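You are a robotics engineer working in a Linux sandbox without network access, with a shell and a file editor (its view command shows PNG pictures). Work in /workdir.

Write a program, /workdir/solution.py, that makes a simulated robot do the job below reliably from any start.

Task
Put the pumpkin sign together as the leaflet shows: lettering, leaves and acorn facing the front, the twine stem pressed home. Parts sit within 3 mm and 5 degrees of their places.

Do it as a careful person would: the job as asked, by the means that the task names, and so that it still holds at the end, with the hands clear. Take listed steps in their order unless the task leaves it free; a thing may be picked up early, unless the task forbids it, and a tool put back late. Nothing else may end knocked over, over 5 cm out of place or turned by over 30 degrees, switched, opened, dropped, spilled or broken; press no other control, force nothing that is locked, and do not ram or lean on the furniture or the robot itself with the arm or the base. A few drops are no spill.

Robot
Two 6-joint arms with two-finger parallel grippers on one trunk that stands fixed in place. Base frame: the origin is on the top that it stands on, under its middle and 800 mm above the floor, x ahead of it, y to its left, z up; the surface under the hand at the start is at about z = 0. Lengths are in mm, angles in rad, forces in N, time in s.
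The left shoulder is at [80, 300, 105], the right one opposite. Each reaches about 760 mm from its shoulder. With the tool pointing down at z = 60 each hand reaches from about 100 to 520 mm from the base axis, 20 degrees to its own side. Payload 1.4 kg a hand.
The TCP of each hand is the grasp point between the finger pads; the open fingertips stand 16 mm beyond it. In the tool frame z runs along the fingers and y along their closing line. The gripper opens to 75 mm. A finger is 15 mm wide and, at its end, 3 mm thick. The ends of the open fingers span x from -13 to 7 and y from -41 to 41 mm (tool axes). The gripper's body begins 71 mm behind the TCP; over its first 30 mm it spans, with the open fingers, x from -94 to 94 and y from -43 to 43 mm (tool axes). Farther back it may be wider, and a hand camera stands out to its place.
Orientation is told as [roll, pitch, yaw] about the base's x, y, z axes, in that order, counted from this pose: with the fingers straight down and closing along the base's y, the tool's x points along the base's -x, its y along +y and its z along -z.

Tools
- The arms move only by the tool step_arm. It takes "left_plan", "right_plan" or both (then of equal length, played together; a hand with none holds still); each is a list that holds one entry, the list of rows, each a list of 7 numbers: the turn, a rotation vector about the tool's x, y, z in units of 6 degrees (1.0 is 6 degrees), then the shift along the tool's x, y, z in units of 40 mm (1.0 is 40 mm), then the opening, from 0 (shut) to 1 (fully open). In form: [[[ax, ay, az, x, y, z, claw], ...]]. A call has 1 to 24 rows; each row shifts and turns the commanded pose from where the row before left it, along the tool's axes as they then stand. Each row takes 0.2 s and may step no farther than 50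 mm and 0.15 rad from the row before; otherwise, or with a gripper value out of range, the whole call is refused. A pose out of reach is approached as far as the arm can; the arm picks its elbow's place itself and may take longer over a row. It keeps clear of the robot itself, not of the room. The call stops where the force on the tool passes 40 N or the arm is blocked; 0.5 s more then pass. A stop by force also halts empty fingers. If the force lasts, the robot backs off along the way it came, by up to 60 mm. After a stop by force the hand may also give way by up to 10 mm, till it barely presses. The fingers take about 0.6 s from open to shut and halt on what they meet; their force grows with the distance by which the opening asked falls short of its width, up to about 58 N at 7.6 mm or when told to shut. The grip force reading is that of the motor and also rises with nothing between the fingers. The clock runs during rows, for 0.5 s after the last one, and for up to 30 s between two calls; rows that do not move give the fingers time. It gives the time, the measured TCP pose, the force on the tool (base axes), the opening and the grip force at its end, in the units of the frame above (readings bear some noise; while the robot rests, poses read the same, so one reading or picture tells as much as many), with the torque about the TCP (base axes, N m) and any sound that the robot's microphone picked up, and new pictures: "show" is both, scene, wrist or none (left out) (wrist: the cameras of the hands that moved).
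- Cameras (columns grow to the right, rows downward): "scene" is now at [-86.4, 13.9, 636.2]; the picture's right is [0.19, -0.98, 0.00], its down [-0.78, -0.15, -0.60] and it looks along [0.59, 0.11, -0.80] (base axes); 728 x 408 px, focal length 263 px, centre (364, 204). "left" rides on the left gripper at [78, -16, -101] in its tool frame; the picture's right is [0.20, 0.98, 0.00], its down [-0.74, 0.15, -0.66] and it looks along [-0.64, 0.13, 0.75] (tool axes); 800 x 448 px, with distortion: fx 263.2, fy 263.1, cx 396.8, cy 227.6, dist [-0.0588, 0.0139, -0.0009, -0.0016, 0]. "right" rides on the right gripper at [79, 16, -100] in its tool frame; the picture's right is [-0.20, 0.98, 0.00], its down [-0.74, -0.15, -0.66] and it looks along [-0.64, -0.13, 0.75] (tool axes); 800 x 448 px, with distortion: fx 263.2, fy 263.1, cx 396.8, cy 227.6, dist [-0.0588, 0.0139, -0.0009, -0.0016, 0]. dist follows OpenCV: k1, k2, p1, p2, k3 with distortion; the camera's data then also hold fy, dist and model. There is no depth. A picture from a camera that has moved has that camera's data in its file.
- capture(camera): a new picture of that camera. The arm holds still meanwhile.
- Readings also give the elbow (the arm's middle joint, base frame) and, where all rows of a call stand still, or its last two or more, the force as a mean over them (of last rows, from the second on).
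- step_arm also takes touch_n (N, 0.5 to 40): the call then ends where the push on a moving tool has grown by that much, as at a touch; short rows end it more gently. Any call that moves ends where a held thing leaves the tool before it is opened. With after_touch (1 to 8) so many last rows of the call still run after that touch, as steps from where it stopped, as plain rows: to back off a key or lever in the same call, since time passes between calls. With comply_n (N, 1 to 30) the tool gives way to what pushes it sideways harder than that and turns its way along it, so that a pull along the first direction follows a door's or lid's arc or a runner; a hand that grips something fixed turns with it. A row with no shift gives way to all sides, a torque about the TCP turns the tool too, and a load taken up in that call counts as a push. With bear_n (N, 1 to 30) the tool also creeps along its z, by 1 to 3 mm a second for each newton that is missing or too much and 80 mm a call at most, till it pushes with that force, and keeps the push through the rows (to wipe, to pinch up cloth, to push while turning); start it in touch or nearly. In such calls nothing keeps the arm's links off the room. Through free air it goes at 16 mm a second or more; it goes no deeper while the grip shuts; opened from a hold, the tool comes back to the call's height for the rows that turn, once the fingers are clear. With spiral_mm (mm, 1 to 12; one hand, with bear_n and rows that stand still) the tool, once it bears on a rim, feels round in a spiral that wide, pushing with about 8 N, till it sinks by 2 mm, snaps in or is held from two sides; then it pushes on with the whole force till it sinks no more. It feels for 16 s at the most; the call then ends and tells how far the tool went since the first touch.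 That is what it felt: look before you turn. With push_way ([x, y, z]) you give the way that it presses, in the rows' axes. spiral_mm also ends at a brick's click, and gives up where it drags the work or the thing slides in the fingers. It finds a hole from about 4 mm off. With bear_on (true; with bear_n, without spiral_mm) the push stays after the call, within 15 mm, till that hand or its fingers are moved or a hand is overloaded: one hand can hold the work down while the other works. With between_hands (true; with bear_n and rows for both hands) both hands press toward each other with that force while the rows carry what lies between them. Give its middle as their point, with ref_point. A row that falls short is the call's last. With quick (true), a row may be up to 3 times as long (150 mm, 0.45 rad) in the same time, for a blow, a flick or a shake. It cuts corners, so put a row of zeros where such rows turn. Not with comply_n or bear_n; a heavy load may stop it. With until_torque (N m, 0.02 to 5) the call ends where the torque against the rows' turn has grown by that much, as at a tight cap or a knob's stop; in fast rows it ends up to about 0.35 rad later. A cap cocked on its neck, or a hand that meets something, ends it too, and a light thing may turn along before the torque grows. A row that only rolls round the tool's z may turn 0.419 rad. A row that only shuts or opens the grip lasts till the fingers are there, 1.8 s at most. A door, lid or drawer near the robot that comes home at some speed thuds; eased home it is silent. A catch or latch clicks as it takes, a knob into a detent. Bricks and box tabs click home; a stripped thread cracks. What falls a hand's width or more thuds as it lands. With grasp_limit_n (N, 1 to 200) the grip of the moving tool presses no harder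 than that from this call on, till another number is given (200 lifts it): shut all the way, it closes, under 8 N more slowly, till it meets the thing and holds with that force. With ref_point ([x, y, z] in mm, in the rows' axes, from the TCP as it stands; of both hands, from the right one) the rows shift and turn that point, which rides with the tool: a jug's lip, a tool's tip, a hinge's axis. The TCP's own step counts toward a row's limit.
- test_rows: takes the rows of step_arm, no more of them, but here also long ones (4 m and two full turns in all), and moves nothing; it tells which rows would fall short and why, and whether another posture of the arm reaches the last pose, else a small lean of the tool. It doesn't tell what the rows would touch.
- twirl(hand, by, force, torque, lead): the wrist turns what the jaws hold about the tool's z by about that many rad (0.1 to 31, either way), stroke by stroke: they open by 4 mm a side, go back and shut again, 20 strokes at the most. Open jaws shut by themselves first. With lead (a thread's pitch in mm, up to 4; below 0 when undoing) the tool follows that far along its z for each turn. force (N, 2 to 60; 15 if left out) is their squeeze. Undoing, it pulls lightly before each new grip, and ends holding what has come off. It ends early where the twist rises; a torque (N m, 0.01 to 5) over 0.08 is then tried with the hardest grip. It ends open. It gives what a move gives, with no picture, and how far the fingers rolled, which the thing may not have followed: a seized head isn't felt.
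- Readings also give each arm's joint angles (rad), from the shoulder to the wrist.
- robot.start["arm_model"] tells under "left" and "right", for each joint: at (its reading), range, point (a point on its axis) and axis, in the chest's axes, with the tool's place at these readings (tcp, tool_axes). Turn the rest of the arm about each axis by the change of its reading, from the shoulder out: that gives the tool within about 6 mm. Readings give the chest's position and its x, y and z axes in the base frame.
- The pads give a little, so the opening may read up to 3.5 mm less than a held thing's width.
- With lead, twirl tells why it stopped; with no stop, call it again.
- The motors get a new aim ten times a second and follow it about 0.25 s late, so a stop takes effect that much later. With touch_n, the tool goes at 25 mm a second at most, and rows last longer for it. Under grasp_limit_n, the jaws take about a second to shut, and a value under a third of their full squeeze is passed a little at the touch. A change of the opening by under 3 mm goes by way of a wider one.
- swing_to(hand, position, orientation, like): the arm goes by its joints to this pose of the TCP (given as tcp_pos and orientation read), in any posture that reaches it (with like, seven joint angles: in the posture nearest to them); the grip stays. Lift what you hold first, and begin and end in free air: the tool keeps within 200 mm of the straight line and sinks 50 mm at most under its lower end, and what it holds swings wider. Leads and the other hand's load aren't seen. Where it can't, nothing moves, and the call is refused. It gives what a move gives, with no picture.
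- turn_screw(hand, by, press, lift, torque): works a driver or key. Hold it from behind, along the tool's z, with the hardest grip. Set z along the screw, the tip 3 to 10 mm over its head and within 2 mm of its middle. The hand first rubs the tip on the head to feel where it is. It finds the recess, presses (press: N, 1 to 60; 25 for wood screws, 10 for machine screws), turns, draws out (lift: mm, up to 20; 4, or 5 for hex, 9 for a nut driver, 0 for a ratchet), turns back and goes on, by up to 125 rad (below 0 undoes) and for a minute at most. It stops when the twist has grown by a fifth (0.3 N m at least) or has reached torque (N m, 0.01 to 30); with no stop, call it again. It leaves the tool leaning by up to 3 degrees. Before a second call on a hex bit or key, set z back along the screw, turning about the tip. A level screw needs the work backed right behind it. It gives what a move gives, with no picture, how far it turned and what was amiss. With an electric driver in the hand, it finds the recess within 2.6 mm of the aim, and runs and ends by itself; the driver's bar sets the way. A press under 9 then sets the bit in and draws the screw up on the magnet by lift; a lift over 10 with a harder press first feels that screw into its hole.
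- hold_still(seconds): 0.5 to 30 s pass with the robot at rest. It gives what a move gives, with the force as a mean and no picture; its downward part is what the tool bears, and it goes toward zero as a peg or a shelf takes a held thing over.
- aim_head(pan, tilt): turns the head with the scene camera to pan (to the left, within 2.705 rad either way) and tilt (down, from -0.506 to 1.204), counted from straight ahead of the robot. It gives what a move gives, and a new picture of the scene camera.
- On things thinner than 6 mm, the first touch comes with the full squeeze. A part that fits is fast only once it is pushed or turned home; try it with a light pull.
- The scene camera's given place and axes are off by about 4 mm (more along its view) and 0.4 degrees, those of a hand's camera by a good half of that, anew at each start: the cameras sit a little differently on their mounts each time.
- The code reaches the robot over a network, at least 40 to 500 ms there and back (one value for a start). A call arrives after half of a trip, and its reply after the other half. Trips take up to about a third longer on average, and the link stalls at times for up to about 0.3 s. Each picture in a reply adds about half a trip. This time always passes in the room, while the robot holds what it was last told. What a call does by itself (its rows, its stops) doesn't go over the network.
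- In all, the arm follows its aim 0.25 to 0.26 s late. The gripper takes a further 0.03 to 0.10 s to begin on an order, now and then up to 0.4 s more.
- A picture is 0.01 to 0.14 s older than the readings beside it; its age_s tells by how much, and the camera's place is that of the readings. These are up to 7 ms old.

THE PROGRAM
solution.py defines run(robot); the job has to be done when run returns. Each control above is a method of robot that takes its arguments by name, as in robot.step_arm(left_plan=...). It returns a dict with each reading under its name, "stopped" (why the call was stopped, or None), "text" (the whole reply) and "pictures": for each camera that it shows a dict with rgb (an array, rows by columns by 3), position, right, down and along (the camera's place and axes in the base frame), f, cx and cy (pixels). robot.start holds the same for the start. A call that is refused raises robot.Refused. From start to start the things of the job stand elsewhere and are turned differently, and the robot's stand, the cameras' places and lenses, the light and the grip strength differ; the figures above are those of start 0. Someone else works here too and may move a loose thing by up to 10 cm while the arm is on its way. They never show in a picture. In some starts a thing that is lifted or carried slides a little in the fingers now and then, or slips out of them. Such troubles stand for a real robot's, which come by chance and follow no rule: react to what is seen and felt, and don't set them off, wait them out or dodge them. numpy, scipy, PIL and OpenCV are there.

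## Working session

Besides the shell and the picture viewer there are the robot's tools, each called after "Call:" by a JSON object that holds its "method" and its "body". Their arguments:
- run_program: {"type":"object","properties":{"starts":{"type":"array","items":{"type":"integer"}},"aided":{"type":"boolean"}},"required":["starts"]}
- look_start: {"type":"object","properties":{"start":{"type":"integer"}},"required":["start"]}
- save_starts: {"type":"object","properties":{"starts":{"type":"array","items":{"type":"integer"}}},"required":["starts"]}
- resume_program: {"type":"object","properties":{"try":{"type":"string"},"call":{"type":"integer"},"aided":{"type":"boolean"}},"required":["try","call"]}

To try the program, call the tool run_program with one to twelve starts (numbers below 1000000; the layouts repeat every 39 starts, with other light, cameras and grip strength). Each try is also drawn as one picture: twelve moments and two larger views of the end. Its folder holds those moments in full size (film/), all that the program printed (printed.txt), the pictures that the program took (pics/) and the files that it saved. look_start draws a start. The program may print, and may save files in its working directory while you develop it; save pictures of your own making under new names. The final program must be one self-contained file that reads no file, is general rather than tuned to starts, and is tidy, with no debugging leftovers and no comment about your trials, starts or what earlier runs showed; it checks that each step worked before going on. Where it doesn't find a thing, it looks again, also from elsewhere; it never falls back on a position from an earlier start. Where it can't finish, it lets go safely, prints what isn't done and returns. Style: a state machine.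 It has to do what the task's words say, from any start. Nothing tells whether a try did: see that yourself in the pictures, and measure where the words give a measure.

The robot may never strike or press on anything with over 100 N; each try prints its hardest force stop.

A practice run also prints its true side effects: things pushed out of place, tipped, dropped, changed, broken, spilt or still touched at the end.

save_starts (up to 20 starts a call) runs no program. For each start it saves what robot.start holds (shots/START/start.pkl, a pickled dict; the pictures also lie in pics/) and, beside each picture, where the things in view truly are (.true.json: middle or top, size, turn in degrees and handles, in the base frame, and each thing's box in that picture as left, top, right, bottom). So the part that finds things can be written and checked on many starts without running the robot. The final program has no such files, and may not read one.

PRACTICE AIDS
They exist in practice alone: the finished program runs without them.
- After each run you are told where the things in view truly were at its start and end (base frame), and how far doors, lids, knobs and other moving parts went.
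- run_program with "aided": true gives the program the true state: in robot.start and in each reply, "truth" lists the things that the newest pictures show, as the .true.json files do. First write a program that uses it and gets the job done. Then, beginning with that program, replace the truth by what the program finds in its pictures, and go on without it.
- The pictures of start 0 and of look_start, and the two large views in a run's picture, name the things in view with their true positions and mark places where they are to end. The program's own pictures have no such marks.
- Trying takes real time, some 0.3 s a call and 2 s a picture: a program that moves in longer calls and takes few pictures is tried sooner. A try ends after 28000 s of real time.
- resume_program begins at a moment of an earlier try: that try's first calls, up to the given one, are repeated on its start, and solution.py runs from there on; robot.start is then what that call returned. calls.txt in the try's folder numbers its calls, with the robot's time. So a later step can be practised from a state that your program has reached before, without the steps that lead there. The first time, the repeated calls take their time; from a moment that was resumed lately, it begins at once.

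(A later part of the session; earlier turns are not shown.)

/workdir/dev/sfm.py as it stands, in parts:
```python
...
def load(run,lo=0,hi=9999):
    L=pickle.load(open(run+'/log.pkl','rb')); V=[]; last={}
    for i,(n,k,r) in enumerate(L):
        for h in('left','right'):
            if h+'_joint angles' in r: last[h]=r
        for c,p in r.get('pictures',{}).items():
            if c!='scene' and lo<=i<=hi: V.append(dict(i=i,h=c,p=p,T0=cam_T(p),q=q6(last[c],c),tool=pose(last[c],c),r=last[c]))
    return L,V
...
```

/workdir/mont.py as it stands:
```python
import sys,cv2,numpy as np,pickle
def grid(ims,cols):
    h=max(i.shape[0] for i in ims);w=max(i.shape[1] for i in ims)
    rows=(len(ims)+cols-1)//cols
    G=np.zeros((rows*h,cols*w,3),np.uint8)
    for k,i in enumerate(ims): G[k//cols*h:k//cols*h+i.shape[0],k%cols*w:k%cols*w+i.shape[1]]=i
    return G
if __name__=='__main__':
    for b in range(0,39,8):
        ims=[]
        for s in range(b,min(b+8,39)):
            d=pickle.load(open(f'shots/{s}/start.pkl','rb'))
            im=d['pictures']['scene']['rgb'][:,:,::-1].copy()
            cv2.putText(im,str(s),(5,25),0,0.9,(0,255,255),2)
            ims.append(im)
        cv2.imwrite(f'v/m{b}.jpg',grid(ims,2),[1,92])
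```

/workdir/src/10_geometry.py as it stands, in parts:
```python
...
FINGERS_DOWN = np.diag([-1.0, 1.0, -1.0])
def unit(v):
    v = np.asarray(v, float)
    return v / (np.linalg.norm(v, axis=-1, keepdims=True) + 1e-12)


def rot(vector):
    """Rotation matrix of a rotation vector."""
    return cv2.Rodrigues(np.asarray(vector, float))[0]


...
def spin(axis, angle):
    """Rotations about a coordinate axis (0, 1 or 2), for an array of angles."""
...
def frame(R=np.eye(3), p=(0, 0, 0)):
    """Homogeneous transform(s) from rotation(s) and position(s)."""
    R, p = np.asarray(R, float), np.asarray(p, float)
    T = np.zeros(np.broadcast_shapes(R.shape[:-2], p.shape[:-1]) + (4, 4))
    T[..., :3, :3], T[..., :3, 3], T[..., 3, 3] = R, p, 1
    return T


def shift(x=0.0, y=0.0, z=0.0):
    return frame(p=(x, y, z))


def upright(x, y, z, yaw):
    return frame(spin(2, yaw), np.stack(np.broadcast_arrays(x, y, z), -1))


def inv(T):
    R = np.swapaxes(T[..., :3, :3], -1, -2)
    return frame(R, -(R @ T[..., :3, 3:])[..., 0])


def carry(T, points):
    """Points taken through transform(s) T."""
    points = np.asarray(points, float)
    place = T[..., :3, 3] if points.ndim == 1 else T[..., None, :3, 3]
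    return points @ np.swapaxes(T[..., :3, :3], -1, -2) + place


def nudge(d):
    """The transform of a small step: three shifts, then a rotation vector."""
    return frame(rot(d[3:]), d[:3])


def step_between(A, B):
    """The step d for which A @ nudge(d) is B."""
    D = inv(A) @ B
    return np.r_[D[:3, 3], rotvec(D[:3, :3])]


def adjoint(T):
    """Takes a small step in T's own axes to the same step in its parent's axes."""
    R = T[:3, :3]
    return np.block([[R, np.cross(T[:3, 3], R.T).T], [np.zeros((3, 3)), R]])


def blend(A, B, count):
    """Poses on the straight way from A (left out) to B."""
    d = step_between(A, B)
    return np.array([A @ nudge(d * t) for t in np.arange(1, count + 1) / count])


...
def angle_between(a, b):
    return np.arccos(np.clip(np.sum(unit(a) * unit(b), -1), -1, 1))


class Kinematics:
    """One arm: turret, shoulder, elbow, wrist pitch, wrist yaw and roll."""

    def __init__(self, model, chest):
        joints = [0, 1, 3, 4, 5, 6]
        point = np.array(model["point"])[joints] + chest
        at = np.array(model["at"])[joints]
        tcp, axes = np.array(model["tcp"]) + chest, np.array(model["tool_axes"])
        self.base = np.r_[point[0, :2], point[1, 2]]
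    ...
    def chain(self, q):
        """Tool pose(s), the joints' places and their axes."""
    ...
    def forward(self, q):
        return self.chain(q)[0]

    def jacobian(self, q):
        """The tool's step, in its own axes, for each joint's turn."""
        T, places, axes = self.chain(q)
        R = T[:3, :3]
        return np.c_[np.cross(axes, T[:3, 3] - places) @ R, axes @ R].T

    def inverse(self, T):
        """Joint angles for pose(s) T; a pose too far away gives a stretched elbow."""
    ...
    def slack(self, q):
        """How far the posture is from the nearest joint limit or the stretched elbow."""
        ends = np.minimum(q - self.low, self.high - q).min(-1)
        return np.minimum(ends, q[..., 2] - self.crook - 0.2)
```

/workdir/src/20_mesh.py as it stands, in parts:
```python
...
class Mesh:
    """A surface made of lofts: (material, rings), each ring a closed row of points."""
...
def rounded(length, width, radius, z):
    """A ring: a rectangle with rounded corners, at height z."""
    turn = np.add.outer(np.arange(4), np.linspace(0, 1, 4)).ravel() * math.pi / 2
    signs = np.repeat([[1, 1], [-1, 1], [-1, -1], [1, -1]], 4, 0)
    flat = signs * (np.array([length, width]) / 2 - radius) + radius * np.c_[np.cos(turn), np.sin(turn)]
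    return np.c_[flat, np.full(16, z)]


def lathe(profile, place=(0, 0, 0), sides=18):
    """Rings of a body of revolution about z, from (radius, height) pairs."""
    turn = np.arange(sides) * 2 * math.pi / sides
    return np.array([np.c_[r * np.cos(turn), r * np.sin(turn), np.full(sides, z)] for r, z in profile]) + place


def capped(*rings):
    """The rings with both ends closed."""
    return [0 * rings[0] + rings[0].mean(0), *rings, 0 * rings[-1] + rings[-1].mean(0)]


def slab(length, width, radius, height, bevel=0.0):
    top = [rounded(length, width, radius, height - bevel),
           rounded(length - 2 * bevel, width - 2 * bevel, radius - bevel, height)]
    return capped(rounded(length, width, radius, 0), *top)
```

View /workdir/v/a.jpg

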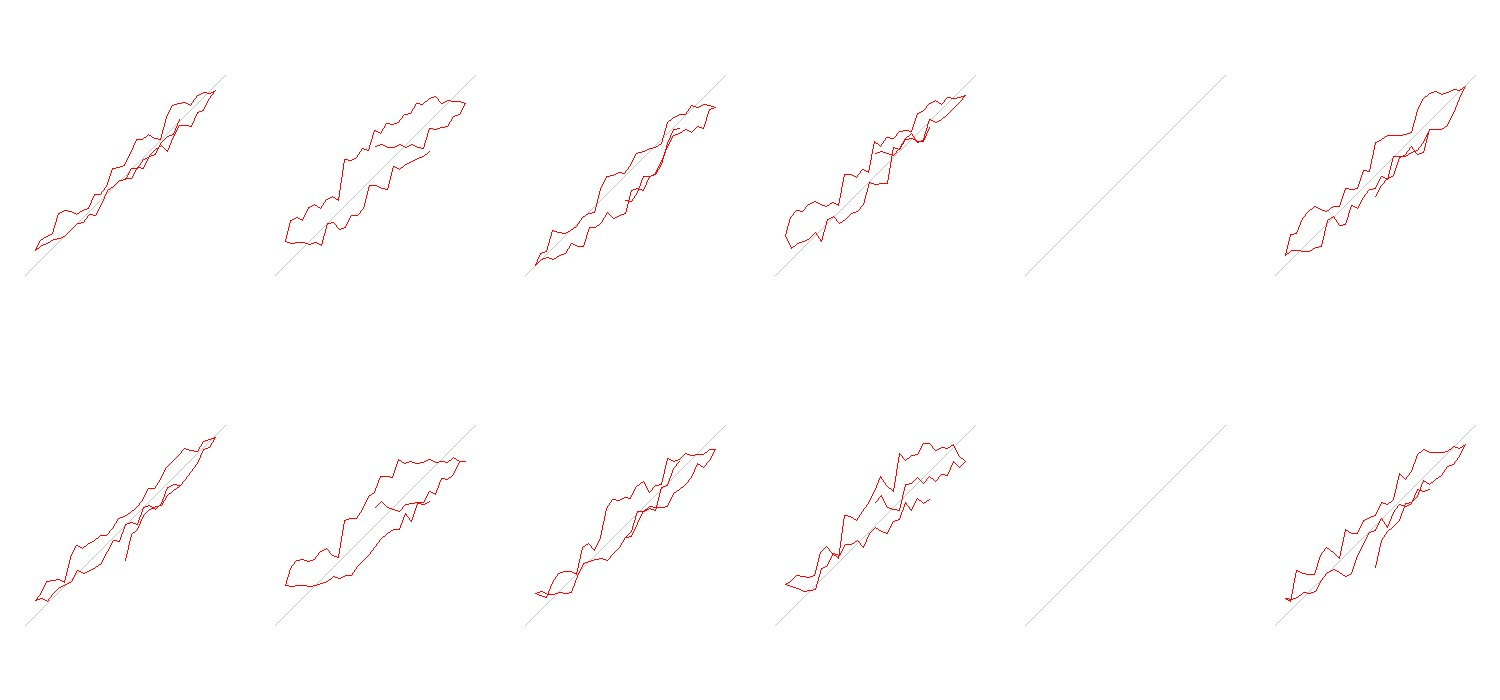

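```bash
cd /workdir; cat > dev/f2.py <<'E'
exec(open('/workdir/dev/common.py').read())
out,q0,am,ch=pickle.load(open(f'runs/009_start0/fr.pkl','rb')); K=Kinematics(am['right'],np.array(ch))
o5=np.array([0,0,0,0,np.pi/2,0])
Q=np.array([K.inverse(o[2])-q0+o5 for o in out]); Qr=np.array([o[3] for o in out])
print((Q-Qr).std(0)*1000,(Q-Qr).mean(0)*1000)
E=np.array([step_between(K.forward(o[3]+q0-o5),o[2]) for o in out]); print(E.std(0),E.mean(0))
for o,q in list(zip(out,Q))[:48]: print(round(o[1][0]*1000),(o[3]*1000).round().astype(int),(q*1000).round(1), (o[2][:3,3]-K.forward(q0-o5+o[1])[:3,3]).round(1))
E
python3 dev/f2.py
```

```text
[0.817 1.04  1.386 1.399 1.139 1.14 ] [-0.347  0.342  0.449 -1.079 -0.164 -0.338]
[0.226 0.241 0.258 0.001 0.001 0.001] [-0.037  0.083  0.253  0.    -0.     0.   ]
0 [-2  7 -8  7 -8 -7] [-1.2  9.6 -8.5  7.2 -7.8 -7.2] [ 0.9  0.8 -1.3]
2 [-2  9 -8  7 -8 -4] [-1.3 10.  -8.7  7.9 -8.6 -3.5] [ 1.1  0.7 -0.1]
4 [ 2  9 -6  8 -1  0] [ 2.5  9.2 -5.9  7.1 -2.2 -1.1] [1.1 0.6 1. ]
6 [ 4  7 -1  8 -1  1] [ 2.3  9.1 -0.5  6.5 -2.5 -0.3] [1.  0.1 0.6]
8 [7 7 1 8 1 5] [ 6.5 10.2 -0.4  9.   1.1  5.9] [1.  0.8 1.5]
10 [ 9  9  1 12  6  8] [ 8.7  9.1  0.4 12.3  4.8  6.8] [0.4 0.3 2.9]
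12 [11  9  6 12  6  8] [ 9.9 10.1  4.3 13.7  7.1  9.6] [ 0.2 -0.   2.6]
14 [ 9  9 10 12  6  8] [ 8.   9.2  9.6 10.8  4.6  6.8] [ 0.4 -0.8  2.6]
16 [14  9 13 12 11  8] [13.   8.9 13.3 11.8  9.2  7.5] [-0.  -0.3  3. ]
18 [18 14 13 21 11 15] [16.4 15.5 13.9 18.4 11.4 15.2] [-0.   0.4  1.6]
20 [18 16 13 21 11 17] [16.4 15.2 15.  17.6 11.4 15.2] [0.3 0.  2.7]
22 [18 16 13 21 11 17] [16.2 15.9 14.3 18.6 10.9 15.3] [ 0.6 -0.3  3.9]
24 [21 16 15 22 13 17] [20.7 16.3 16.2 20.1 13.5 16.6] [0.4 0.4 4.4]
26 [23 18 15 24 17 22] [21.5 19.5 15.5 22.1 15.2 20.4] [1.  0.2 4.9]
28 [26 20 22 26 20 26] [25.4 20.1 21.8 24.3 18.8 25.6] [0.3 0.5 4. ]
30 [28 23 22 27 20 29] [28.2 23.7 22.3 26.7 20.1 29.4] [0.6 1.1 3.9]
28 [26 25 22 27 20 28] [27.1 24.5 23.2 25.8 20.4 28.1] [0.5 1.  2.2]
26 [28 25 22 27 20 28] [27.4 24.6 23.5 25.6 20.6 28.5] [0.2 1.4 0.8]
24 [26 25 22 27 20 28] [26.6 24.8 22.5 25.8 20.1 27.6] [-0.1  1.6 -0.3]
22 [23 23 22 26 18 26] [23.1 23.7 23.1 23.5 19.3 26.8] [-0.1  0.9 -1.2]
20 [23 25 22 24 18 26] [24.  26.  20.  24.8 19.8 27.8] [-0.   1.6 -2.3]
18 [23 25 20 24 18 26] [23.8 25.6 20.1 23.9 20.1 27.2] [-0.2  1.9 -3.4]
16 [23 23 18 22 18 26] [23.3 23.6 19.  21.4 19.2 25.5] [-0.2  2.2 -3.6]
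14 [21 23 17 22 18 22] [19.1 23.9 17.6 20.4 17.8 21.5] [-0.1  1.3 -4.5]
12 [11 20 11 15 10 12] [12.  20.4 10.6 14.4 11.9 14.1] [ 1.   0.4 -2.3]
10 [12 18 11 14 11 14] [12.1 20.2  9.3 15.  10.2 13.6] [ 0.7  1.  -3.3]
8 [14 16 10 14 11 14] [13.3 17.6  8.8 14.6 10.1 13.3] [ 0.1  1.7 -3.7]
6 [11 16  8 14 11 12] [11.7 17.   7.9 12.2 11.5 13.1] [ 0.3  1.4 -4.2]
4 [11 16  8 14 11 14] [11.7 17.1  7.3 12.6 11.5 13.1] [ 0.   1.8 -5.4]
2 [ 7 14  1 12  8 14] [ 7.  13.9  3.   9.6  6.6 11.9] [ 0.3  1.5 -4.4]
0 [ 4 14 -1 12  6 12] [ 3.3 14.8  0.4 11.3  7.4 10.7] [ 0.2  0.4 -5.3]
-2 [4 7 1 3 8 3] [2.5 8.  1.  0.7 5.  1. ] [ 0.7  0.8 -3.8]
-4 [ 2  9 -1  3  8  1] [ 2.3  8.8 -0.   1.8  6.8  1.5] [ 0.5  0.8 -5.1]
-6 [-3  7 -3  3 -3 -4] [-3.8  5.9 -0.4 -0.7 -2.1 -4.6] [ 0.3  0.3 -5.8]
-8 [-7  6 -6  3 -3 -4] [-6.6  4.8 -4.7  0.3 -4.3 -4.9] [ 0.2  0.1 -5.6]
-10 [ -7   6 -15   3  -3  -4] [ -6.6   5.1 -12.4   0.1  -3.9  -4.7] [ 0.7  0.7 -4.5]
-12 [-10  -8 -13  -9 -11 -11] [-11.1  -8.6 -12.9 -10.2 -11.9 -10.5] [ 0.3  0.4 -1. ]
-14 [-12  -8 -13  -9 -13 -11] [-11.7  -7.3 -14.   -9.  -11.7 -10.5] [ 0.2  0.6 -2.4]
-16 [-12  -8 -18  -9 -13 -11] [-13.2  -8.2 -17.  -10.6 -12.7 -12.2] [ 0.4  0.7 -2.4]
-18 [-12 -12 -18  -9 -13 -11] [-12.3 -11.2 -18.3  -9.9 -13.5 -11.6] [-0.3  1.4 -2.6]
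-20 [-12 -10 -18  -9 -13 -11] [-11.8  -9.9 -19.4  -8.9 -11.3 -10.6] [-0.4  1.7 -4. ]
-22 [-12 -12 -18  -9 -13 -11] [-12.8 -10.8 -19.   -9.8 -13.8 -12.1] [-0.6  2.  -5.3]
-24 [-19 -15 -18 -11 -18 -14] [-19.4 -15.1 -18.6 -12.3 -18.9 -14.6] [-1.   0.8 -5.6]
-26 [-21 -15 -25 -11 -20 -21] [-20.6 -14.1 -25.5 -12.  -18.3 -19.5] [-0.6  0.7 -4.9]
-28 [-22 -15 -27 -13 -20 -20] [-22.  -15.2 -26.1 -14.2 -19.  -19.9] [-0.5  0.8 -5.6]
-30 [-24 -24 -29 -21 -22 -26] [-25.1 -22.2 -30.1 -20.3 -23.1 -26.7] [-0.5  0.6 -3.1]
-28 [-24 -24 -29 -25 -22 -26] [-23.5 -22.8 -28.3 -24.5 -20.3 -25.2] [ 0.2  0.5 -1.4]
-26 [-22 -22 -29 -21 -22 -25] [-22.8 -22.4 -27.3 -22.8 -21.3 -25. ] [ 0.1  0.4 -0.7]
```

```bash
cd /workdir; cat > src/00_head.py <<'E'
import math

import cv2
import numpy as np
from scipy.linalg import block_diag
from scipy.spatial.transform import Rotation
E
python3 - <<'E'
import re
s=open('/workdir/src/10_geometry.py').read()
s=s.replace('''    """Rotation matrix of a rotation vector."""
    return cv2.Rodrigues(np.asarray(vector, float))[0]''','''    """Rotation matrices of rotation vectors."""
    return Rotation.from_rotvec(np.array(vector, float)).as_matrix()''')
s=s.replace('''    """The transform of a small step: three shifts, then a rotation vector."""
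    return frame(rot(d[3:]), d[:3])''','''    """The transform(s) of a small step: three shifts, then a rotation vector."""
    d = np.asarray(d, float)
    return frame(rot(d[..., 3:]), d[..., :3])''')
s=s.replace('''def upright(''','''def turned(axis, angle):
    return frame(spin(axis, angle))


def upright(''')
s=s.replace('''class Kinematics:''','''def grid(*axes):
    """All combinations of the values, as one flat array for each axis."""
    return [a.ravel() for a in np.meshgrid(*axes, indexing="ij")]


class Kinematics:''')
open('/workdir/src/10_geometry.py','w').write(s)
E
cat > src/30_shapes.py <<'E'


# ---------------------------------------------------------------- the kit and the gripper

GREY, TAN, BROWN, TWINE, BLUE, CREAM, PAPER, PLAIN = range(8)
PEG = 18.0
TAB = 20.0
FOOT_TOP, REST_TOP, TRAY_TOP = 32.0, 27.0, 25.0
STEM_TOP = 46.0
HOLES = {"stem": (0.0, 0.0, 152.0), "acorn spray": (-46.0, 0.0, 160.0), "leaf spray": (46.0, 0.0, 160.0)}
LEAFLET_LEAN = 0.35


class Shape(Mesh):
    """A mesh with boxes (lowest and highest corner) that stand in for it as an obstacle."""

    def __init__(self, boxes, *lofts):
        super().__init__(*lofts)
        low, high = np.array(boxes, float).transpose(1, 0, 2)
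        self.boxes, self.halves = frame(p=(low + high) / 2), (high - low) / 2
        share = np.linspace(0, 1, 12)[:, None, None]
        dots = (self.ends[:, 0] * share + self.ends[:, 1] * (1 - share)).reshape(-1, 3)
        dots = dots[np.argsort(-np.linalg.norm(dots - self.middle, axis=1))]
        self.dots = dots[np.unique(np.floor(dots * 4 / self.radius), axis=0, return_index=True)[1]]


def block(material, length, width, radius, height):
    box = (-length / 2, -width / 2, 0), (length / 2, width / 2, height)
    return Shape([box], (material, slab(length, width, radius, height, 0.3)))


def foot_shape():
    rings = slab(170, 78, 5.4, FOOT_TOP, 0.6)[:-1]
    rings += [rounded(82, 19.1, 0, FOOT_TOP), rounded(82, 19.1, 0, 10), rounded(0, 0, 0, 10)]
    return Shape([((-85, -39, 0), (85, 39, FOOT_TOP))], (GREY, rings))


def board_shape():
    """The pumpkin, lettered towards -y, with its origin under the tab."""
    half = np.array([(40, 0), (40, TAB), (69.5, TAB), (81.2, 28.7), (91, 42.2), (97.6, 56.2), (101.7, 71.3),
                     (103.2, 87.4), (102.2, 101.7), (99, 116.3), (93.3, 130.2), (84.6, 143.5), (72.9, 154.3),
                     (62, 160), (28.7, 160), (22.8, 157.3), (14.9, 152)])
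    x, z = np.r_[half, half[::-1] * [-1, 1]].T
    back, front = np.c_[x, 0 * x + 9, z], np.c_[x, 0 * x - 9, z]
    boxes = [((-62, -9, TAB), (62, 9, 160)), ((-88, -9, TAB), (88, 9, 150)), ((-103, -9, 35), (103, 9, 130))]
    holes = [(PLAIN, lathe([(3.57, 0.1), (0, 0.1)], place, 12)) for place in HOLES.values()]
    return Shape(boxes, (BROWN, capped(back, front)), *holes)


def peg():
    return PLAIN, lathe([(0, -PEG), (2, -PEG), (3, 1 - PEG), (3, 0)], sides=12)


def stem_shape():
    """The twine stem, with its origin where the peg begins."""
    body = lathe([(0, 0), (11.6, 0), (8.65, STEM_TOP), (0, STEM_TOP)])
    return Shape([((-11, -11, 0), (11, 11, STEM_TOP))], (TWINE, body), peg())


def spray_shape(material, side):
    """Three maple leaves that fan out to one side of a collar; the cream ones bear an acorn."""
    half = np.array([(0, -3, 39.1), (4.7, -2, 31.3), (7, -1.4, 25.7), (12.2, -2.2, 26.6), (8.7, -0.4, 9.6),
                     (23, -3.1, 18.1), (21.7, -3, 10.1), (28.2, -4.6, 11.6), (20.6, -2.2, 0.2),
                     (23.4, -3.1, -2.5), (12.8, -0.7, -8.1), (15.2, -1.5, -13.3), (0, 0.5, -11.8)])
    rim = np.r_[half, half[-2:0:-1] * [-1, 1, 1]] @ spin(0, -0.026).T
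    lofts = [peg(), (TWINE, lathe([(0, 0), (7.55, 0), (7.55, 14), (0, 14)], sides=14))]
    for angle, scale, stalk, depth in (0.087, 1, 18.1, -1.3), (0.505, 0.96, 18.4, 0.95), (0.939, 0.924, 19, 3.45):
        leaf = (np.array([0 * rim, rim * scale]) + (0, depth, stalk)) @ spin(1, angle).T
        lofts.append((material, (leaf + (0, 0, 14)) * (side, 1, 1)))
    left, right = sorted((-25 * side, 44 * side))
    boxes = [((-7.5, -7.5, -PEG), (7.5, 7.5, 14)), ((left, -6, 18), (right, 4, 68))]
    if material == CREAM:
        nut = [(0, 13.7), (4, 17.2), (7.9, 21.4), (9.3, 31.4), (10.5, 33.8), (9.4, 39.5), (0, 39.6)]
        lofts.append((PLAIN, lathe(nut, (-2.8, -12.1, 0), 12)))
        boxes.append(((-12, -22, 16), (7, 0, 39)))
    return Shape(boxes, *lofts)


def leaflet_shape():
    """The leaflet's sheet in its own plane, with the stand behind it."""
    rim = np.array([(-210, 0, 0), (210, 0, 0), (210, 0, 281), (-210, 0, 281)], float)
    return Shape([((-210, 0, -30), (210, 90, 281))], (PAPER, [0 * rim + rim.mean(0), rim]))


def finger_shape(side):
    """One finger in the tool's axes, with its pad at y = 0."""
    cuts = [(-62, -97, 2.3, 25), (-54, -97, 2, 24.7), (-30, -45, 2, 14.4), (-11.6, -25.3, 0, 7.2),
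            (0, -17.5, 0, 5.1), (12, -7, 0, 3), (15.5, -3.5, 0, 2.4)]
    rings = np.array([[(7.3, inner, z), (7.3, outer, z), (back, min(outer, inner + 12), z), (back, inner, z)]
                      for z, back, inner, outer in cuts])
    return Mesh((PLAIN, capped(*rings[:, ::side] * (1, side, 1))))


FOOT, BOARD, STEM, LEAFLET = foot_shape(), board_shape(), stem_shape(), leaflet_shape()
ACORN_SPRAY, LEAF_SPRAY = spray_shape(CREAM, -1), spray_shape(BLUE, 1)
REST, TRAY = block(TAN, 220, 120, 7.5, REST_TOP), block(TAN, 170, 190, 7.6, TRAY_TOP)
FINGERS = {side: finger_shape(side) for side in (1, -1)}
PALM = Mesh((PLAIN, np.array(slab(110, 92, 0, 36)) + (-45, 0, -90)))

# Balls (x, y, z, radius) that cover a finger, and the rest of the hand.
FINGER_BALLS = np.array([(5, 1.3, 13.5, 2.3), (-2, 1.3, 13.5, 2.3), (4, 2, 6, 3), (-9, 2, 6, 3), (4, 3, -3, 4),
                         (-16, 3, -3, 4), (2, 4, -14, 6), (-23, 4, -14, 6), (0, 7, -28, 9), (-18, 7, -28, 9),
                         (-36, 7, -28, 9), (-3, 13, -50, 14), (-30, 13, -50, 14), (-58, 11, -48, 14),
                         (-86, 12, -56, 14)])
HAND_BALLS = np.array([(x, y, -74, 21) for x in (-10, -45, -82) for y in (-27, 0, 27)]
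                      + [(-44, 0, -105, 36), (-44, 0, -135, 36), (10, 0, -108, 14), (45, 0, -108, 18)], float)
E
cat > src/40_belief.py <<'E'


# ---------------------------------------------------------------- what is known, and how well

def sigmas(shifts, turns):
    """The covariance of a step with these deviations (one number, or one for each axis)."""
    return np.diag(np.r_[shifts * np.ones(3), turns * np.ones(3)] ** 2)


class Belief:
    """A Kalman filter over joint offsets, camera mounts and the things' poses, six unknowns each."""

    def __init__(self):
        self.cov = np.zeros((0, 0))
        self.owners = []

    def reserve(self, cov, correct):
        """Adds six unknowns; correct(step) applies what is learnt about them."""
        self.cov = block_diag(self.cov, cov)
        self.owners.append(correct)
        return slice(len(self.cov) - 6, len(self.cov))

    def rows(self, slot=slice(0, 0)):
        H = np.zeros((6, len(self.cov)))
        H[:, slot] = np.eye(6)[:, :slot.stop - slot.start]
        return H

    def spread(self, H):
        return H @ self.cov @ H.T

    def redefine(self, slot, H, noise):
        """The unknowns in slot become H times all the unknowns, plus noise."""
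        F = np.eye(len(self.cov))
        F[slot] = H
        self.cov = F @ self.cov @ F.T
        self.cov[slot, slot] += noise

    def learn(self, H, information, pull):
        """Takes in a measurement of H times the unknowns; pull is information times its value."""
        shared = self.cov @ H.T
        gain = shared @ np.linalg.inv(np.eye(6) + information @ H @ shared)
        for correct, step in zip(self.owners, (gain @ pull).reshape(-1, 6)):
            correct(step)
        self.cov = self.cov - gain @ information @ shared.T
        self.cov = (self.cov + self.cov.T) / 2


class Body:
    """Something with an uncertain pose, fixed to a parent or, without one, to the table."""

    def __init__(self, belief, parent, local, cov):
        self.belief, self.parent, self.local = belief, parent, local
        self.slot = belief.reserve(cov, self.correct)

    def correct(self, step):
        self.local = self.local @ nudge(step)

    def pose(self):
        return self.parent.pose() @ self.local if self.parent else self.local

    def sway(self):
        """How the pose, in its own axes, depends on the unknowns."""
        own = self.belief.rows(self.slot)
        return own + adjoint(inv(self.local)) @ self.parent.sway() if self.parent else own

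    def seen_from(self, other):
        """The pose relative to another body, and how it depends on the unknowns."""
        if other is None:
            return self.pose(), self.sway()
        T = inv(other.pose()) @ self.pose()
        return T, self.sway() - adjoint(inv(T)) @ other.sway()

    def fix_to(self, parent, cov):
        """From now on it rides with parent; cov is how much it may have moved in the change."""
        self.local, H = self.seen_from(parent)
        self.parent = parent
        self.belief.redefine(self.slot, H, cov)

    def loosen(self, cov):
        self.fix_to(self.parent, cov)

    def restart(self, T, cov, host=None):
        """Forgets the past: it stands at T, in the host's frame if there is one."""
        self.parent, self.local = host, T
        self.belief.redefine(self.slot, self.belief.rows(), cov)
        self.fix_to(None, 0)

    def assume(self, T, cov, host=None):
        """Takes in that it stands at T, in the host's frame if there is one."""
        now, H = self.seen_from(host)
        information = np.linalg.inv(cov)
        self.belief.learn(H, information, information @ step_between(now, T))


class Thing(Body):
    def __init__(self, belief, name, shape):
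        super().__init__(belief, None, np.eye(4), sigmas(1, 0.01))
        self.name, self.shape, self.known = name, shape, False

    def middle(self):
        return carry(self.pose(), self.shape.middle)
E
cat > src/60_arm.py <<'E'


# ---------------------------------------------------------------- the arms

FULL_OPENING = 75.0


class Trouble(Exception):
    """A step did not work; the state machine takes stock and tries again."""


class Arm(Body):
    """One arm. Poses and joint angles are true ones, except the readings and the aim."""

    OFFSET, STANCE = 0.02, 0.002

    def __init__(self, robot, belief, name):
        start = robot.start
        self.robot, self.name, self.side = robot, name, 1 if name == "left" else -1
        self.kinematics = Kinematics(start["arm_model"][name], np.array(start["chest position"]))
        self.offsets, self.stance, self.lead = np.zeros((3, 6))
        super().__init__(belief, None, None, np.eye(6) * self.OFFSET ** 2)
        self.stance_slot = belief.reserve(np.eye(6) * self.STANCE ** 2, self.correct_stance)
        self.angles, self.load = None, None
        self.read(start)
        self.aim, self.opening = self.reading, self.width

    def correct(self, step):
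        self.offsets = self.offsets + step

    def correct_stance(self, step):
        self.stance = self.stance + step

    def joints(self):
        return self.angles + self.offsets + self.stance

    def pose(self):
        return self.kinematics.forward(self.joints())

    def sway(self):
        rows = self.belief.rows(self.slot) + self.belief.rows(self.stance_slot)
        return self.kinematics.jacobian(self.joints()) @ rows

    def read(self, reply):
        """Takes in a reply; the part of the joints' errors that depends on the posture fades."""
        R = Rotation.from_euler("xyz", reply[self.name + "_orientation"]).as_matrix()
        self.reading = frame(R @ FINGERS_DOWN, reply[self.name + "_tcp_pos"])
        self.width = reply[self.name + "_width"]
        self.force = np.array(reply[self.name + "_wrist_force"])
        angles = self.kinematics.inverse(self.reading)
        if self.angles is not None:
            kept = math.exp(-np.abs(angles - self.angles).max() / 0.3)
            self.shake(kept, self.STANCE * math.sqrt(1 - kept ** 2))
        self.angles = angles

    def shake(self, kept, sigma):
        self.stance = self.stance * kept
        self.belief.redefine(self.stance_slot, kept * self.belief.rows(self.stance_slot), np.eye(6) * sigma ** 2)

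    def aim_for(self, q):
        return self.kinematics.forward(q - self.offsets - self.stance + self.lead)

    def drive(self, aims, pace=1.0, **options):
        """Takes the commanded pose through the aims. Tells whether the calls ran to their end."""
        rows = []
        for aim in aims:
            step = step_between(self.aim, aim)
            count = int(max(np.linalg.norm(step[:3]) / 45, np.linalg.norm(step[3:]) / 0.14) / pace) + 1
            for pose in blend(self.aim, aim, count):
                step = step_between(self.aim, pose)
                rows.append(np.r_[step[3:] / math.radians(6), step[:3] / 40, self.opening / FULL_OPENING].tolist())
                self.aim = pose
        for first in range(0, len(rows), 24):
            try:
                reply = self.robot.step_arm(**{self.name + "_plan": [rows[first:first + 24]]}, **options)
            except self.robot.Refused as refusal:
                self.read(self.robot.hold_still(seconds=0.5))
                self.aim = self.reading
                raise Trouble(f"the {self.name} arm refused a move: {refusal}")
            self.read(reply)
            if reply["stopped"] or "out of reach" in reply["text"]:
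                self.aim, self.lead = self.reading, np.zeros(6)
                return False
        return True

    def follow(self, path):
        """Goes through free air along a row of postures."""
        self.lead = np.zeros(6)
        postures = [np.linspace(a, b, int(np.abs(b - a).max() / 0.07) + 2)[1:] for a, b in zip(path, path[1:])]
        if not self.drive(self.aim_for(np.concatenate(postures))):
            raise Trouble(f"the {self.name} arm was stopped on its way")

    def slide(self, T, pace=0.3):
        """Goes straight to the pose T."""
        if not self.drive([self.aim_for(self.kinematics.inverse(T))], pace):
            raise Trouble(f"the {self.name} hand was stopped")

    def settle(self, T, point=(0, 0, 0), within=1.0, slack=Z * 0, tries=8):
        """Leads the aim against friction and sag until a point of the tool is where T has it.

        An error along slack counts only by a third. Tells whether it got there.
        """
        goal = self.kinematics.inverse(T)
        self.slide(T)
        for _ in range(tries):
            pose = self.pose()
            miss = carry(T, point) - carry(pose, point)
            turn = np.linalg.norm(step_between(pose, T)[3:])
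            if np.linalg.norm(miss - slack * (miss @ slack) * 2 / 3) < within and turn < 0.015 * within + 0.008:
                return True
            self.lead = np.clip(self.lead + 0.7 * (goal - self.joints()), -0.04, 0.04)
            self.slide(T)
        return False

    def grip(self, opening, force=200):
        """Opens or shuts the fingers and waits for them."""
        self.opening = min(opening, FULL_OPENING)
        self.drive([self.aim] * (3 if opening else 6), grasp_limit_n=force)

    def balls(self, q, opening):
        """Balls that cover the arm in posture(s) q: centres, radii and how many are of the upper arm."""
        T, places, axes = self.kinematics.chain(q)
        base, shoulder, elbow, wrist, knuckle = (places[..., k, :] for k in range(5))
        crook = elbow + 55 * unit(np.cross(wrist - elbow, axes[..., 2, :]))
        links = [(base - 60 * Z, 52), (shoulder, 56)]
        links += [(shoulder + (elbow - shoulder) * share, 44) for share in (0.25, 0.5, 0.75)]
        links += [(elbow, 58)] + [(crook + (wrist - crook) * share, 42) for share in (0.05, 0.3, 0.55, 0.8, 1)]
        links += [((wrist + knuckle) / 2, 42), (knuckle, 44)]
        hand = self.hand_balls(opening)
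        centres = np.concatenate([np.stack([place for place, _ in links], -2), carry(T, hand[:, :3])], -2)
        return centres, np.r_[[radius for _, radius in links], hand[:, 3]]

    def hand_balls(self, opening):
        finger = FINGER_BALLS + (0, opening / 2, 0, 0)
        return np.r_[[(87, -18 * self.side, -108, 24)], HAND_BALLS, finger, finger * (1, -1, 1, 1)]
E
```

```text
(no output)
```

```bash
cd /workdir; cat > src/70_room.py <<'E'


# ---------------------------------------------------------------- keeping clear

ROOMY = 22.0


def box_gaps(points, frames, halves):
    """Signed distance of each point from the nearest box."""
    back = inv(frames).astype(np.float32)
    flat = points.reshape(-1, 3).astype(np.float32)
    beyond = np.abs(back[:, :3, :3] @ flat.T + back[:, :3, 3:]) - halves[:, :, None].astype(np.float32)
    gaps = np.sqrt(np.square(np.maximum(beyond, 0)).sum(1)) + np.minimum(beyond.max(1), 0)
    return gaps.min(0).reshape(points.shape[:-1])


def ball_gaps(points, centres, radii):
    """Distance of each point from the nearest ball."""
    squares = (np.square(points).sum(-1)[..., None] + np.square(centres).sum(-1)[..., None, :]
               - 2 * points @ np.swapaxes(centres, -1, -2))
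    return (np.sqrt(np.maximum(squares, 0)) - radii).min(-1)


class Room:
    """The obstacles around the arms, and ways between them."""

    def __init__(self, arms, things, random):
        self.arms, self.things, self.random = arms, things, random

    def other(self, arm):
        return self.arms[self.arms[0] is arm]

    def boxes(self, ignore=(), placed=None):
        """Frames and half sizes of all obstacles; placed gives things other poses than they have."""
        poses = {thing: thing.pose() for thing in self.things.values() if thing.known} | (placed or {})
        leaflet, rest = self.things["leaflet"], self.things["rest"]
        back = leaflet.pose()[0, 3] + 225 if leaflet.known else 640
        left = carry(rest.pose(), REST.points)[:, 1].max() + 25 if rest.known else 2000
        low, high = np.array([
            [(-160, -45, 0), (35, 45, 800)],                        # the head's post
            [(back, -2000, 0), (2000, 2000, 2000)],                 # glassware, wall and shelves
            [(130, left, 0), (back, 3000, 150)],                    # the crates beyond the rest
            [(back - 290, left + 90, 0), (back, 3000, 300)],
        ], float).transpose(1, 0, 2)
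        frames, halves = [frame(p=(low + high) / 2)], [(high - low) / 2]
        for thing, T in poses.items():
            if thing not in ignore:
                frames.append(T @ thing.shape.boxes)
                halves.append(thing.shape.halves)
        return np.concatenate(frames), np.concatenate(halves)

    def gap(self, arm, q, opening=None, ignore=(), placed=None, loaded=True, alone=False):
        """The arm's least distance from anything, in posture(s) q.

        With loaded, what it holds counts as part of it; with alone, the other arm does not count.
        """
        centres, radii = arm.balls(q, arm.width if opening is None else opening)
        if arm.load and loaded:
            dots = carry(arm.kinematics.forward(q) @ arm.load.local, arm.load.shape.dots)
            centres, radii = np.concatenate([centres, dots], -2), np.r_[radii, np.ones(dots.shape[-2])]
        other = self.other(arm)
        ignore = (*ignore, arm.load, other.load if alone else None)
        gaps = np.minimum(box_gaps(centres, *self.boxes(ignore, placed)), centres[..., 2])
        if not alone:
            gaps = np.minimum(gaps, ball_gaps(centres, *other.balls(other.joints(), other.width)))
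        own = ball_gaps(centres[..., 11:, :], centres[..., :5, :], radii[:5] + 12)
        gaps[..., 11:] = np.minimum(gaps[..., 11:], own)
        return (gaps - radii)[..., 2:].min(-1)

    def route(self, arm, goal, opening=None):
        """A row of postures from the present one to goal, or None."""
        start = arm.joints()
        need = min(ROOMY, self.gap(arm, np.array([start, goal]), opening).min() - 2)

        def free(a, b):
            count = int(np.abs(b - a).max() / 0.05) + 3
            return self.gap(arm, np.linspace(a, b, count)[1:-1], opening).min() > need

        if free(start, goal):
            return [start, goal]
        share = self.random.uniform(0, 1, (400, 1)).round(1)
        vias = start + share * (goal - start) + (0, -0.25, -0.1, 0, 0, 0)
        vias += self.random.normal(size=(400, 6)) * self.random.uniform(0.05, 0.55, (400, 1))
        vias = vias[arm.kinematics.slack(vias) > 0.1]
        vias = vias[self.gap(arm, vias, opening) > ROOMY]
        vias = vias[np.argsort(np.linalg.norm(vias - start, axis=1) + np.linalg.norm(vias - goal, axis=1))]
        outward, inward = [], []
        for via in vias[:150]:
            ends = free(start, via), free(via, goal)
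            if all(ends):
                return [start, via, goal]
            outward += [via] * ends[0]
            inward += [via] * ends[1]
        return next(([start, a, b, goal] for a in outward[:12] for b in inward[:12] if free(a, b)), None)

    def travel(self, arm, goal):
        path = self.route(arm, goal)
        if path is None:
            raise Trouble(f"the {arm.name} arm finds no free way")
        arm.follow(path)

    def vantages(self, camera, target, distance, side, about=(), count=5000):
        """Postures that show target from about that distance and that side, the best first.

        The things in about may stand in the line of sight.
        """
        arm, random = camera.parent, self.random
        ways = unit(unit(side) + random.normal(size=(count, 3)) * random.uniform(0.05, 0.7, (count, 1)))
        spans = distance * random.uniform(0.85, 1.6, count)
        rays = unit(np.c_[random.uniform(-0.5, 0.5, count), random.uniform(-0.55, -0.38, count), np.ones(count)])
        across = unit(np.cross(ways, random.normal(size=(count, 3))))
        level = unit(np.cross(rays, Y))
        R = (np.stack([-ways, across, np.cross(-ways, across)], -1)
             @ np.stack([rays, level, np.cross(rays, level)], -2))
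        eyes = target + ways * spans[:, None]
        q = arm.kinematics.inverse(frame(R, eyes) @ inv(camera.local))
        cost = angle_between(ways, side) + 1.5 * np.log(spans / distance) + 0.1 * np.abs(q - arm.joints()).sum(1)
        order = np.argsort(cost)
        order = order[arm.kinematics.slack(q[order]) > 0.15][:300]
        other = self.other(arm)
        sight = target + (eyes[order] - target)[:, None] * np.linspace(0.15, 1, 16)[:, None]
        clear = np.minimum(box_gaps(sight, *self.boxes(about)),
                           ball_gaps(sight, *other.balls(other.joints(), other.width))).min(1) > 8
        return q[order[clear & (self.gap(arm, q[order]) > ROOMY + 6)]]
E
cat > dev/harness.py <<'E'
import pickle, time
class Log:
    """dev: records every reply"""
    def __init__(s, robot):
        s.r = robot; s.log = [('start', {}, robot.start)]; s.start = robot.start; s.Refused = robot.Refused; s.notes = []
    def __getattr__(s, n):
        f = getattr(s.r, n)
        def g(**k):
            r = f(**k); s.log.append((n, k, r)); return r
        return g
    def save(s): pickle.dump(s.log, open('log.pkl', 'wb'))
NAMES={'slotted sign foot':'foot','pumpkin-shaped sign board':'board','sign rest':'rest','sign trimmings board':'tray','twine stem':'stem','leaf spray':'leaf spray','acorn spray':'acorn spray','sign leaflet':'leaflet'}
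def truth_poses(things):
    out={}
    for t in things:
        n=NAMES.get(t['name'])
        if not n: continue
        c=np.array(t['centre']); y=math.radians(t['yaw'])
        if n in('foot','rest','tray'): out[n]=upright(c[0],c[1],0,y)
        elif n=='board': out[n]=upright(c[0],c[1],c[2]-80,y)
        elif n=='leaflet': out[n]=upright(c[0],c[1],0,y)@shift(0,-96.5,0)@turned(0,-LEAFLET_LEAN)
        elif n=='leaf spray': out[n]=upright(*c,y)@shift(-9.5,0,-26.5)
        elif n=='stem' and t['tilt']<10: out[n]=upright(*c,y)@shift(0,0,-14)
        else: out[n]=upright(*c,y)@turned(0,math.pi/2)@shift(0,0,-20)
    return out
E
python3 - <<'E'
import json,glob
seen={}
for s in (0,5,9,19,21,36):
    for f in glob.glob(f'/workdir/shots/{s}/pics/*.true.json'):
        for t in json.load(open(f))['things']:
            if t['name'] in('wooden crate','large pine cone','short battery candle','tall foam gourd','sign rest','sign leaflet') or 'sign' not in t['name'] and 'leaf' not in t['name'] and 'mini' not in t['name'] and 'spray' not in t['name'] and 'stem' not in t['name']:
                seen.setdefault(s,set()).add((t['name'],tuple(t['centre']),tuple(t.get('size',()))))
for s in (0,19): print(s,sorted(seen[s]))
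names={}
for f in glob.glob(f'/workdir/shots/*/pics/*.true.json'):
    for t in json.load(open(f))['things']: names[t['name']]=(t.get('size'),t['centre'],f.split('/')[3])
print(names)
E
```

```text
0 [('sign leaflet', (538.0, -82.0, 133.0), (420.0, 193.0, 265.0)), ('sign rest', (287.0, 145.0, 14.0), (220.0, 120.0, 27.0)), ('tall foam gourd', (270.0, 467.0, 75.0), (80.0, 81.0, 139.0)), ('wooden crate', (250.0, 460.0, 55.0), (150.0, 270.0, 110.0)), ('wooden crate', (460.0, 460.0, 55.0), (150.0, 300.0, 110.0))]
19 [('large pine cone', (575.0, -234.0, 31.0), (45.0, 45.0, 62.0)), ('large pine cone', (605.0, -400.0, 35.0), (52.0, 52.0, 70.0)), ('large pine cone', (620.0, -306.0, 33.0), (46.0, 47.0, 66.0)), ('sign leaflet', (504.0, 138.0, 133.0), (420.0, 193.0, 265.0)), ('sign rest', (286.0, 437.0, 14.0), (220.0, 120.0, 27.0))]
{'slotted sign foot': ([170.0, 78.0, 32.0], [230.0, -92.0, 16.0], '34'), 'pumpkin-shaped sign board': ([206.0, 18.0, 160.0], [339.0, 152.0, 87.0], '34'), 'acorn spray': ([69.0, 30.0, 89.0], [533.0, -378.0, 16.0], '34'), 'leaf spray': ([69.0, 15.0, 89.0], [264.0, -298.0, 51.0], '34'), 'twine stem': ([23.0, 23.0, 64.0], [429.0, -153.0, 11.0], '34'), 'sign trimmings board': ([170.0, 190.0, 25.0], [324.0, -296.0, 13.0], '34'), 'sign rest': ([220.0, 120.0, 27.0], [339.0, 152.0, 14.0], '34'), 'mini pumpkin': ([57.0, 57.0, 59.0], [540.0, 395.0, 36.0], '34'), 'fabric maple leaf': (None, [402.0, -502.0, 0.0], '34'), 'tall foam gourd': ([80.0, 81.0, 139.0], [530.0, 467.0, 75.0], '34'), 'wooden crate': ([150.0, 300.0, 110.0], [510.0, 460.0, 55.0], '34'), 'sign leaflet': ([420.0, 193.0, 265.0], [559.0, -96.0, 133.0], '34'), 'short battery candle': ([60.0, 60.0, 99.0], [610.0, 280.0, 50.0], '6'), 'large pine cone': ([52.0, 52.0, 70.0], [655.0, -350.0, 35.0], '38')}
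```

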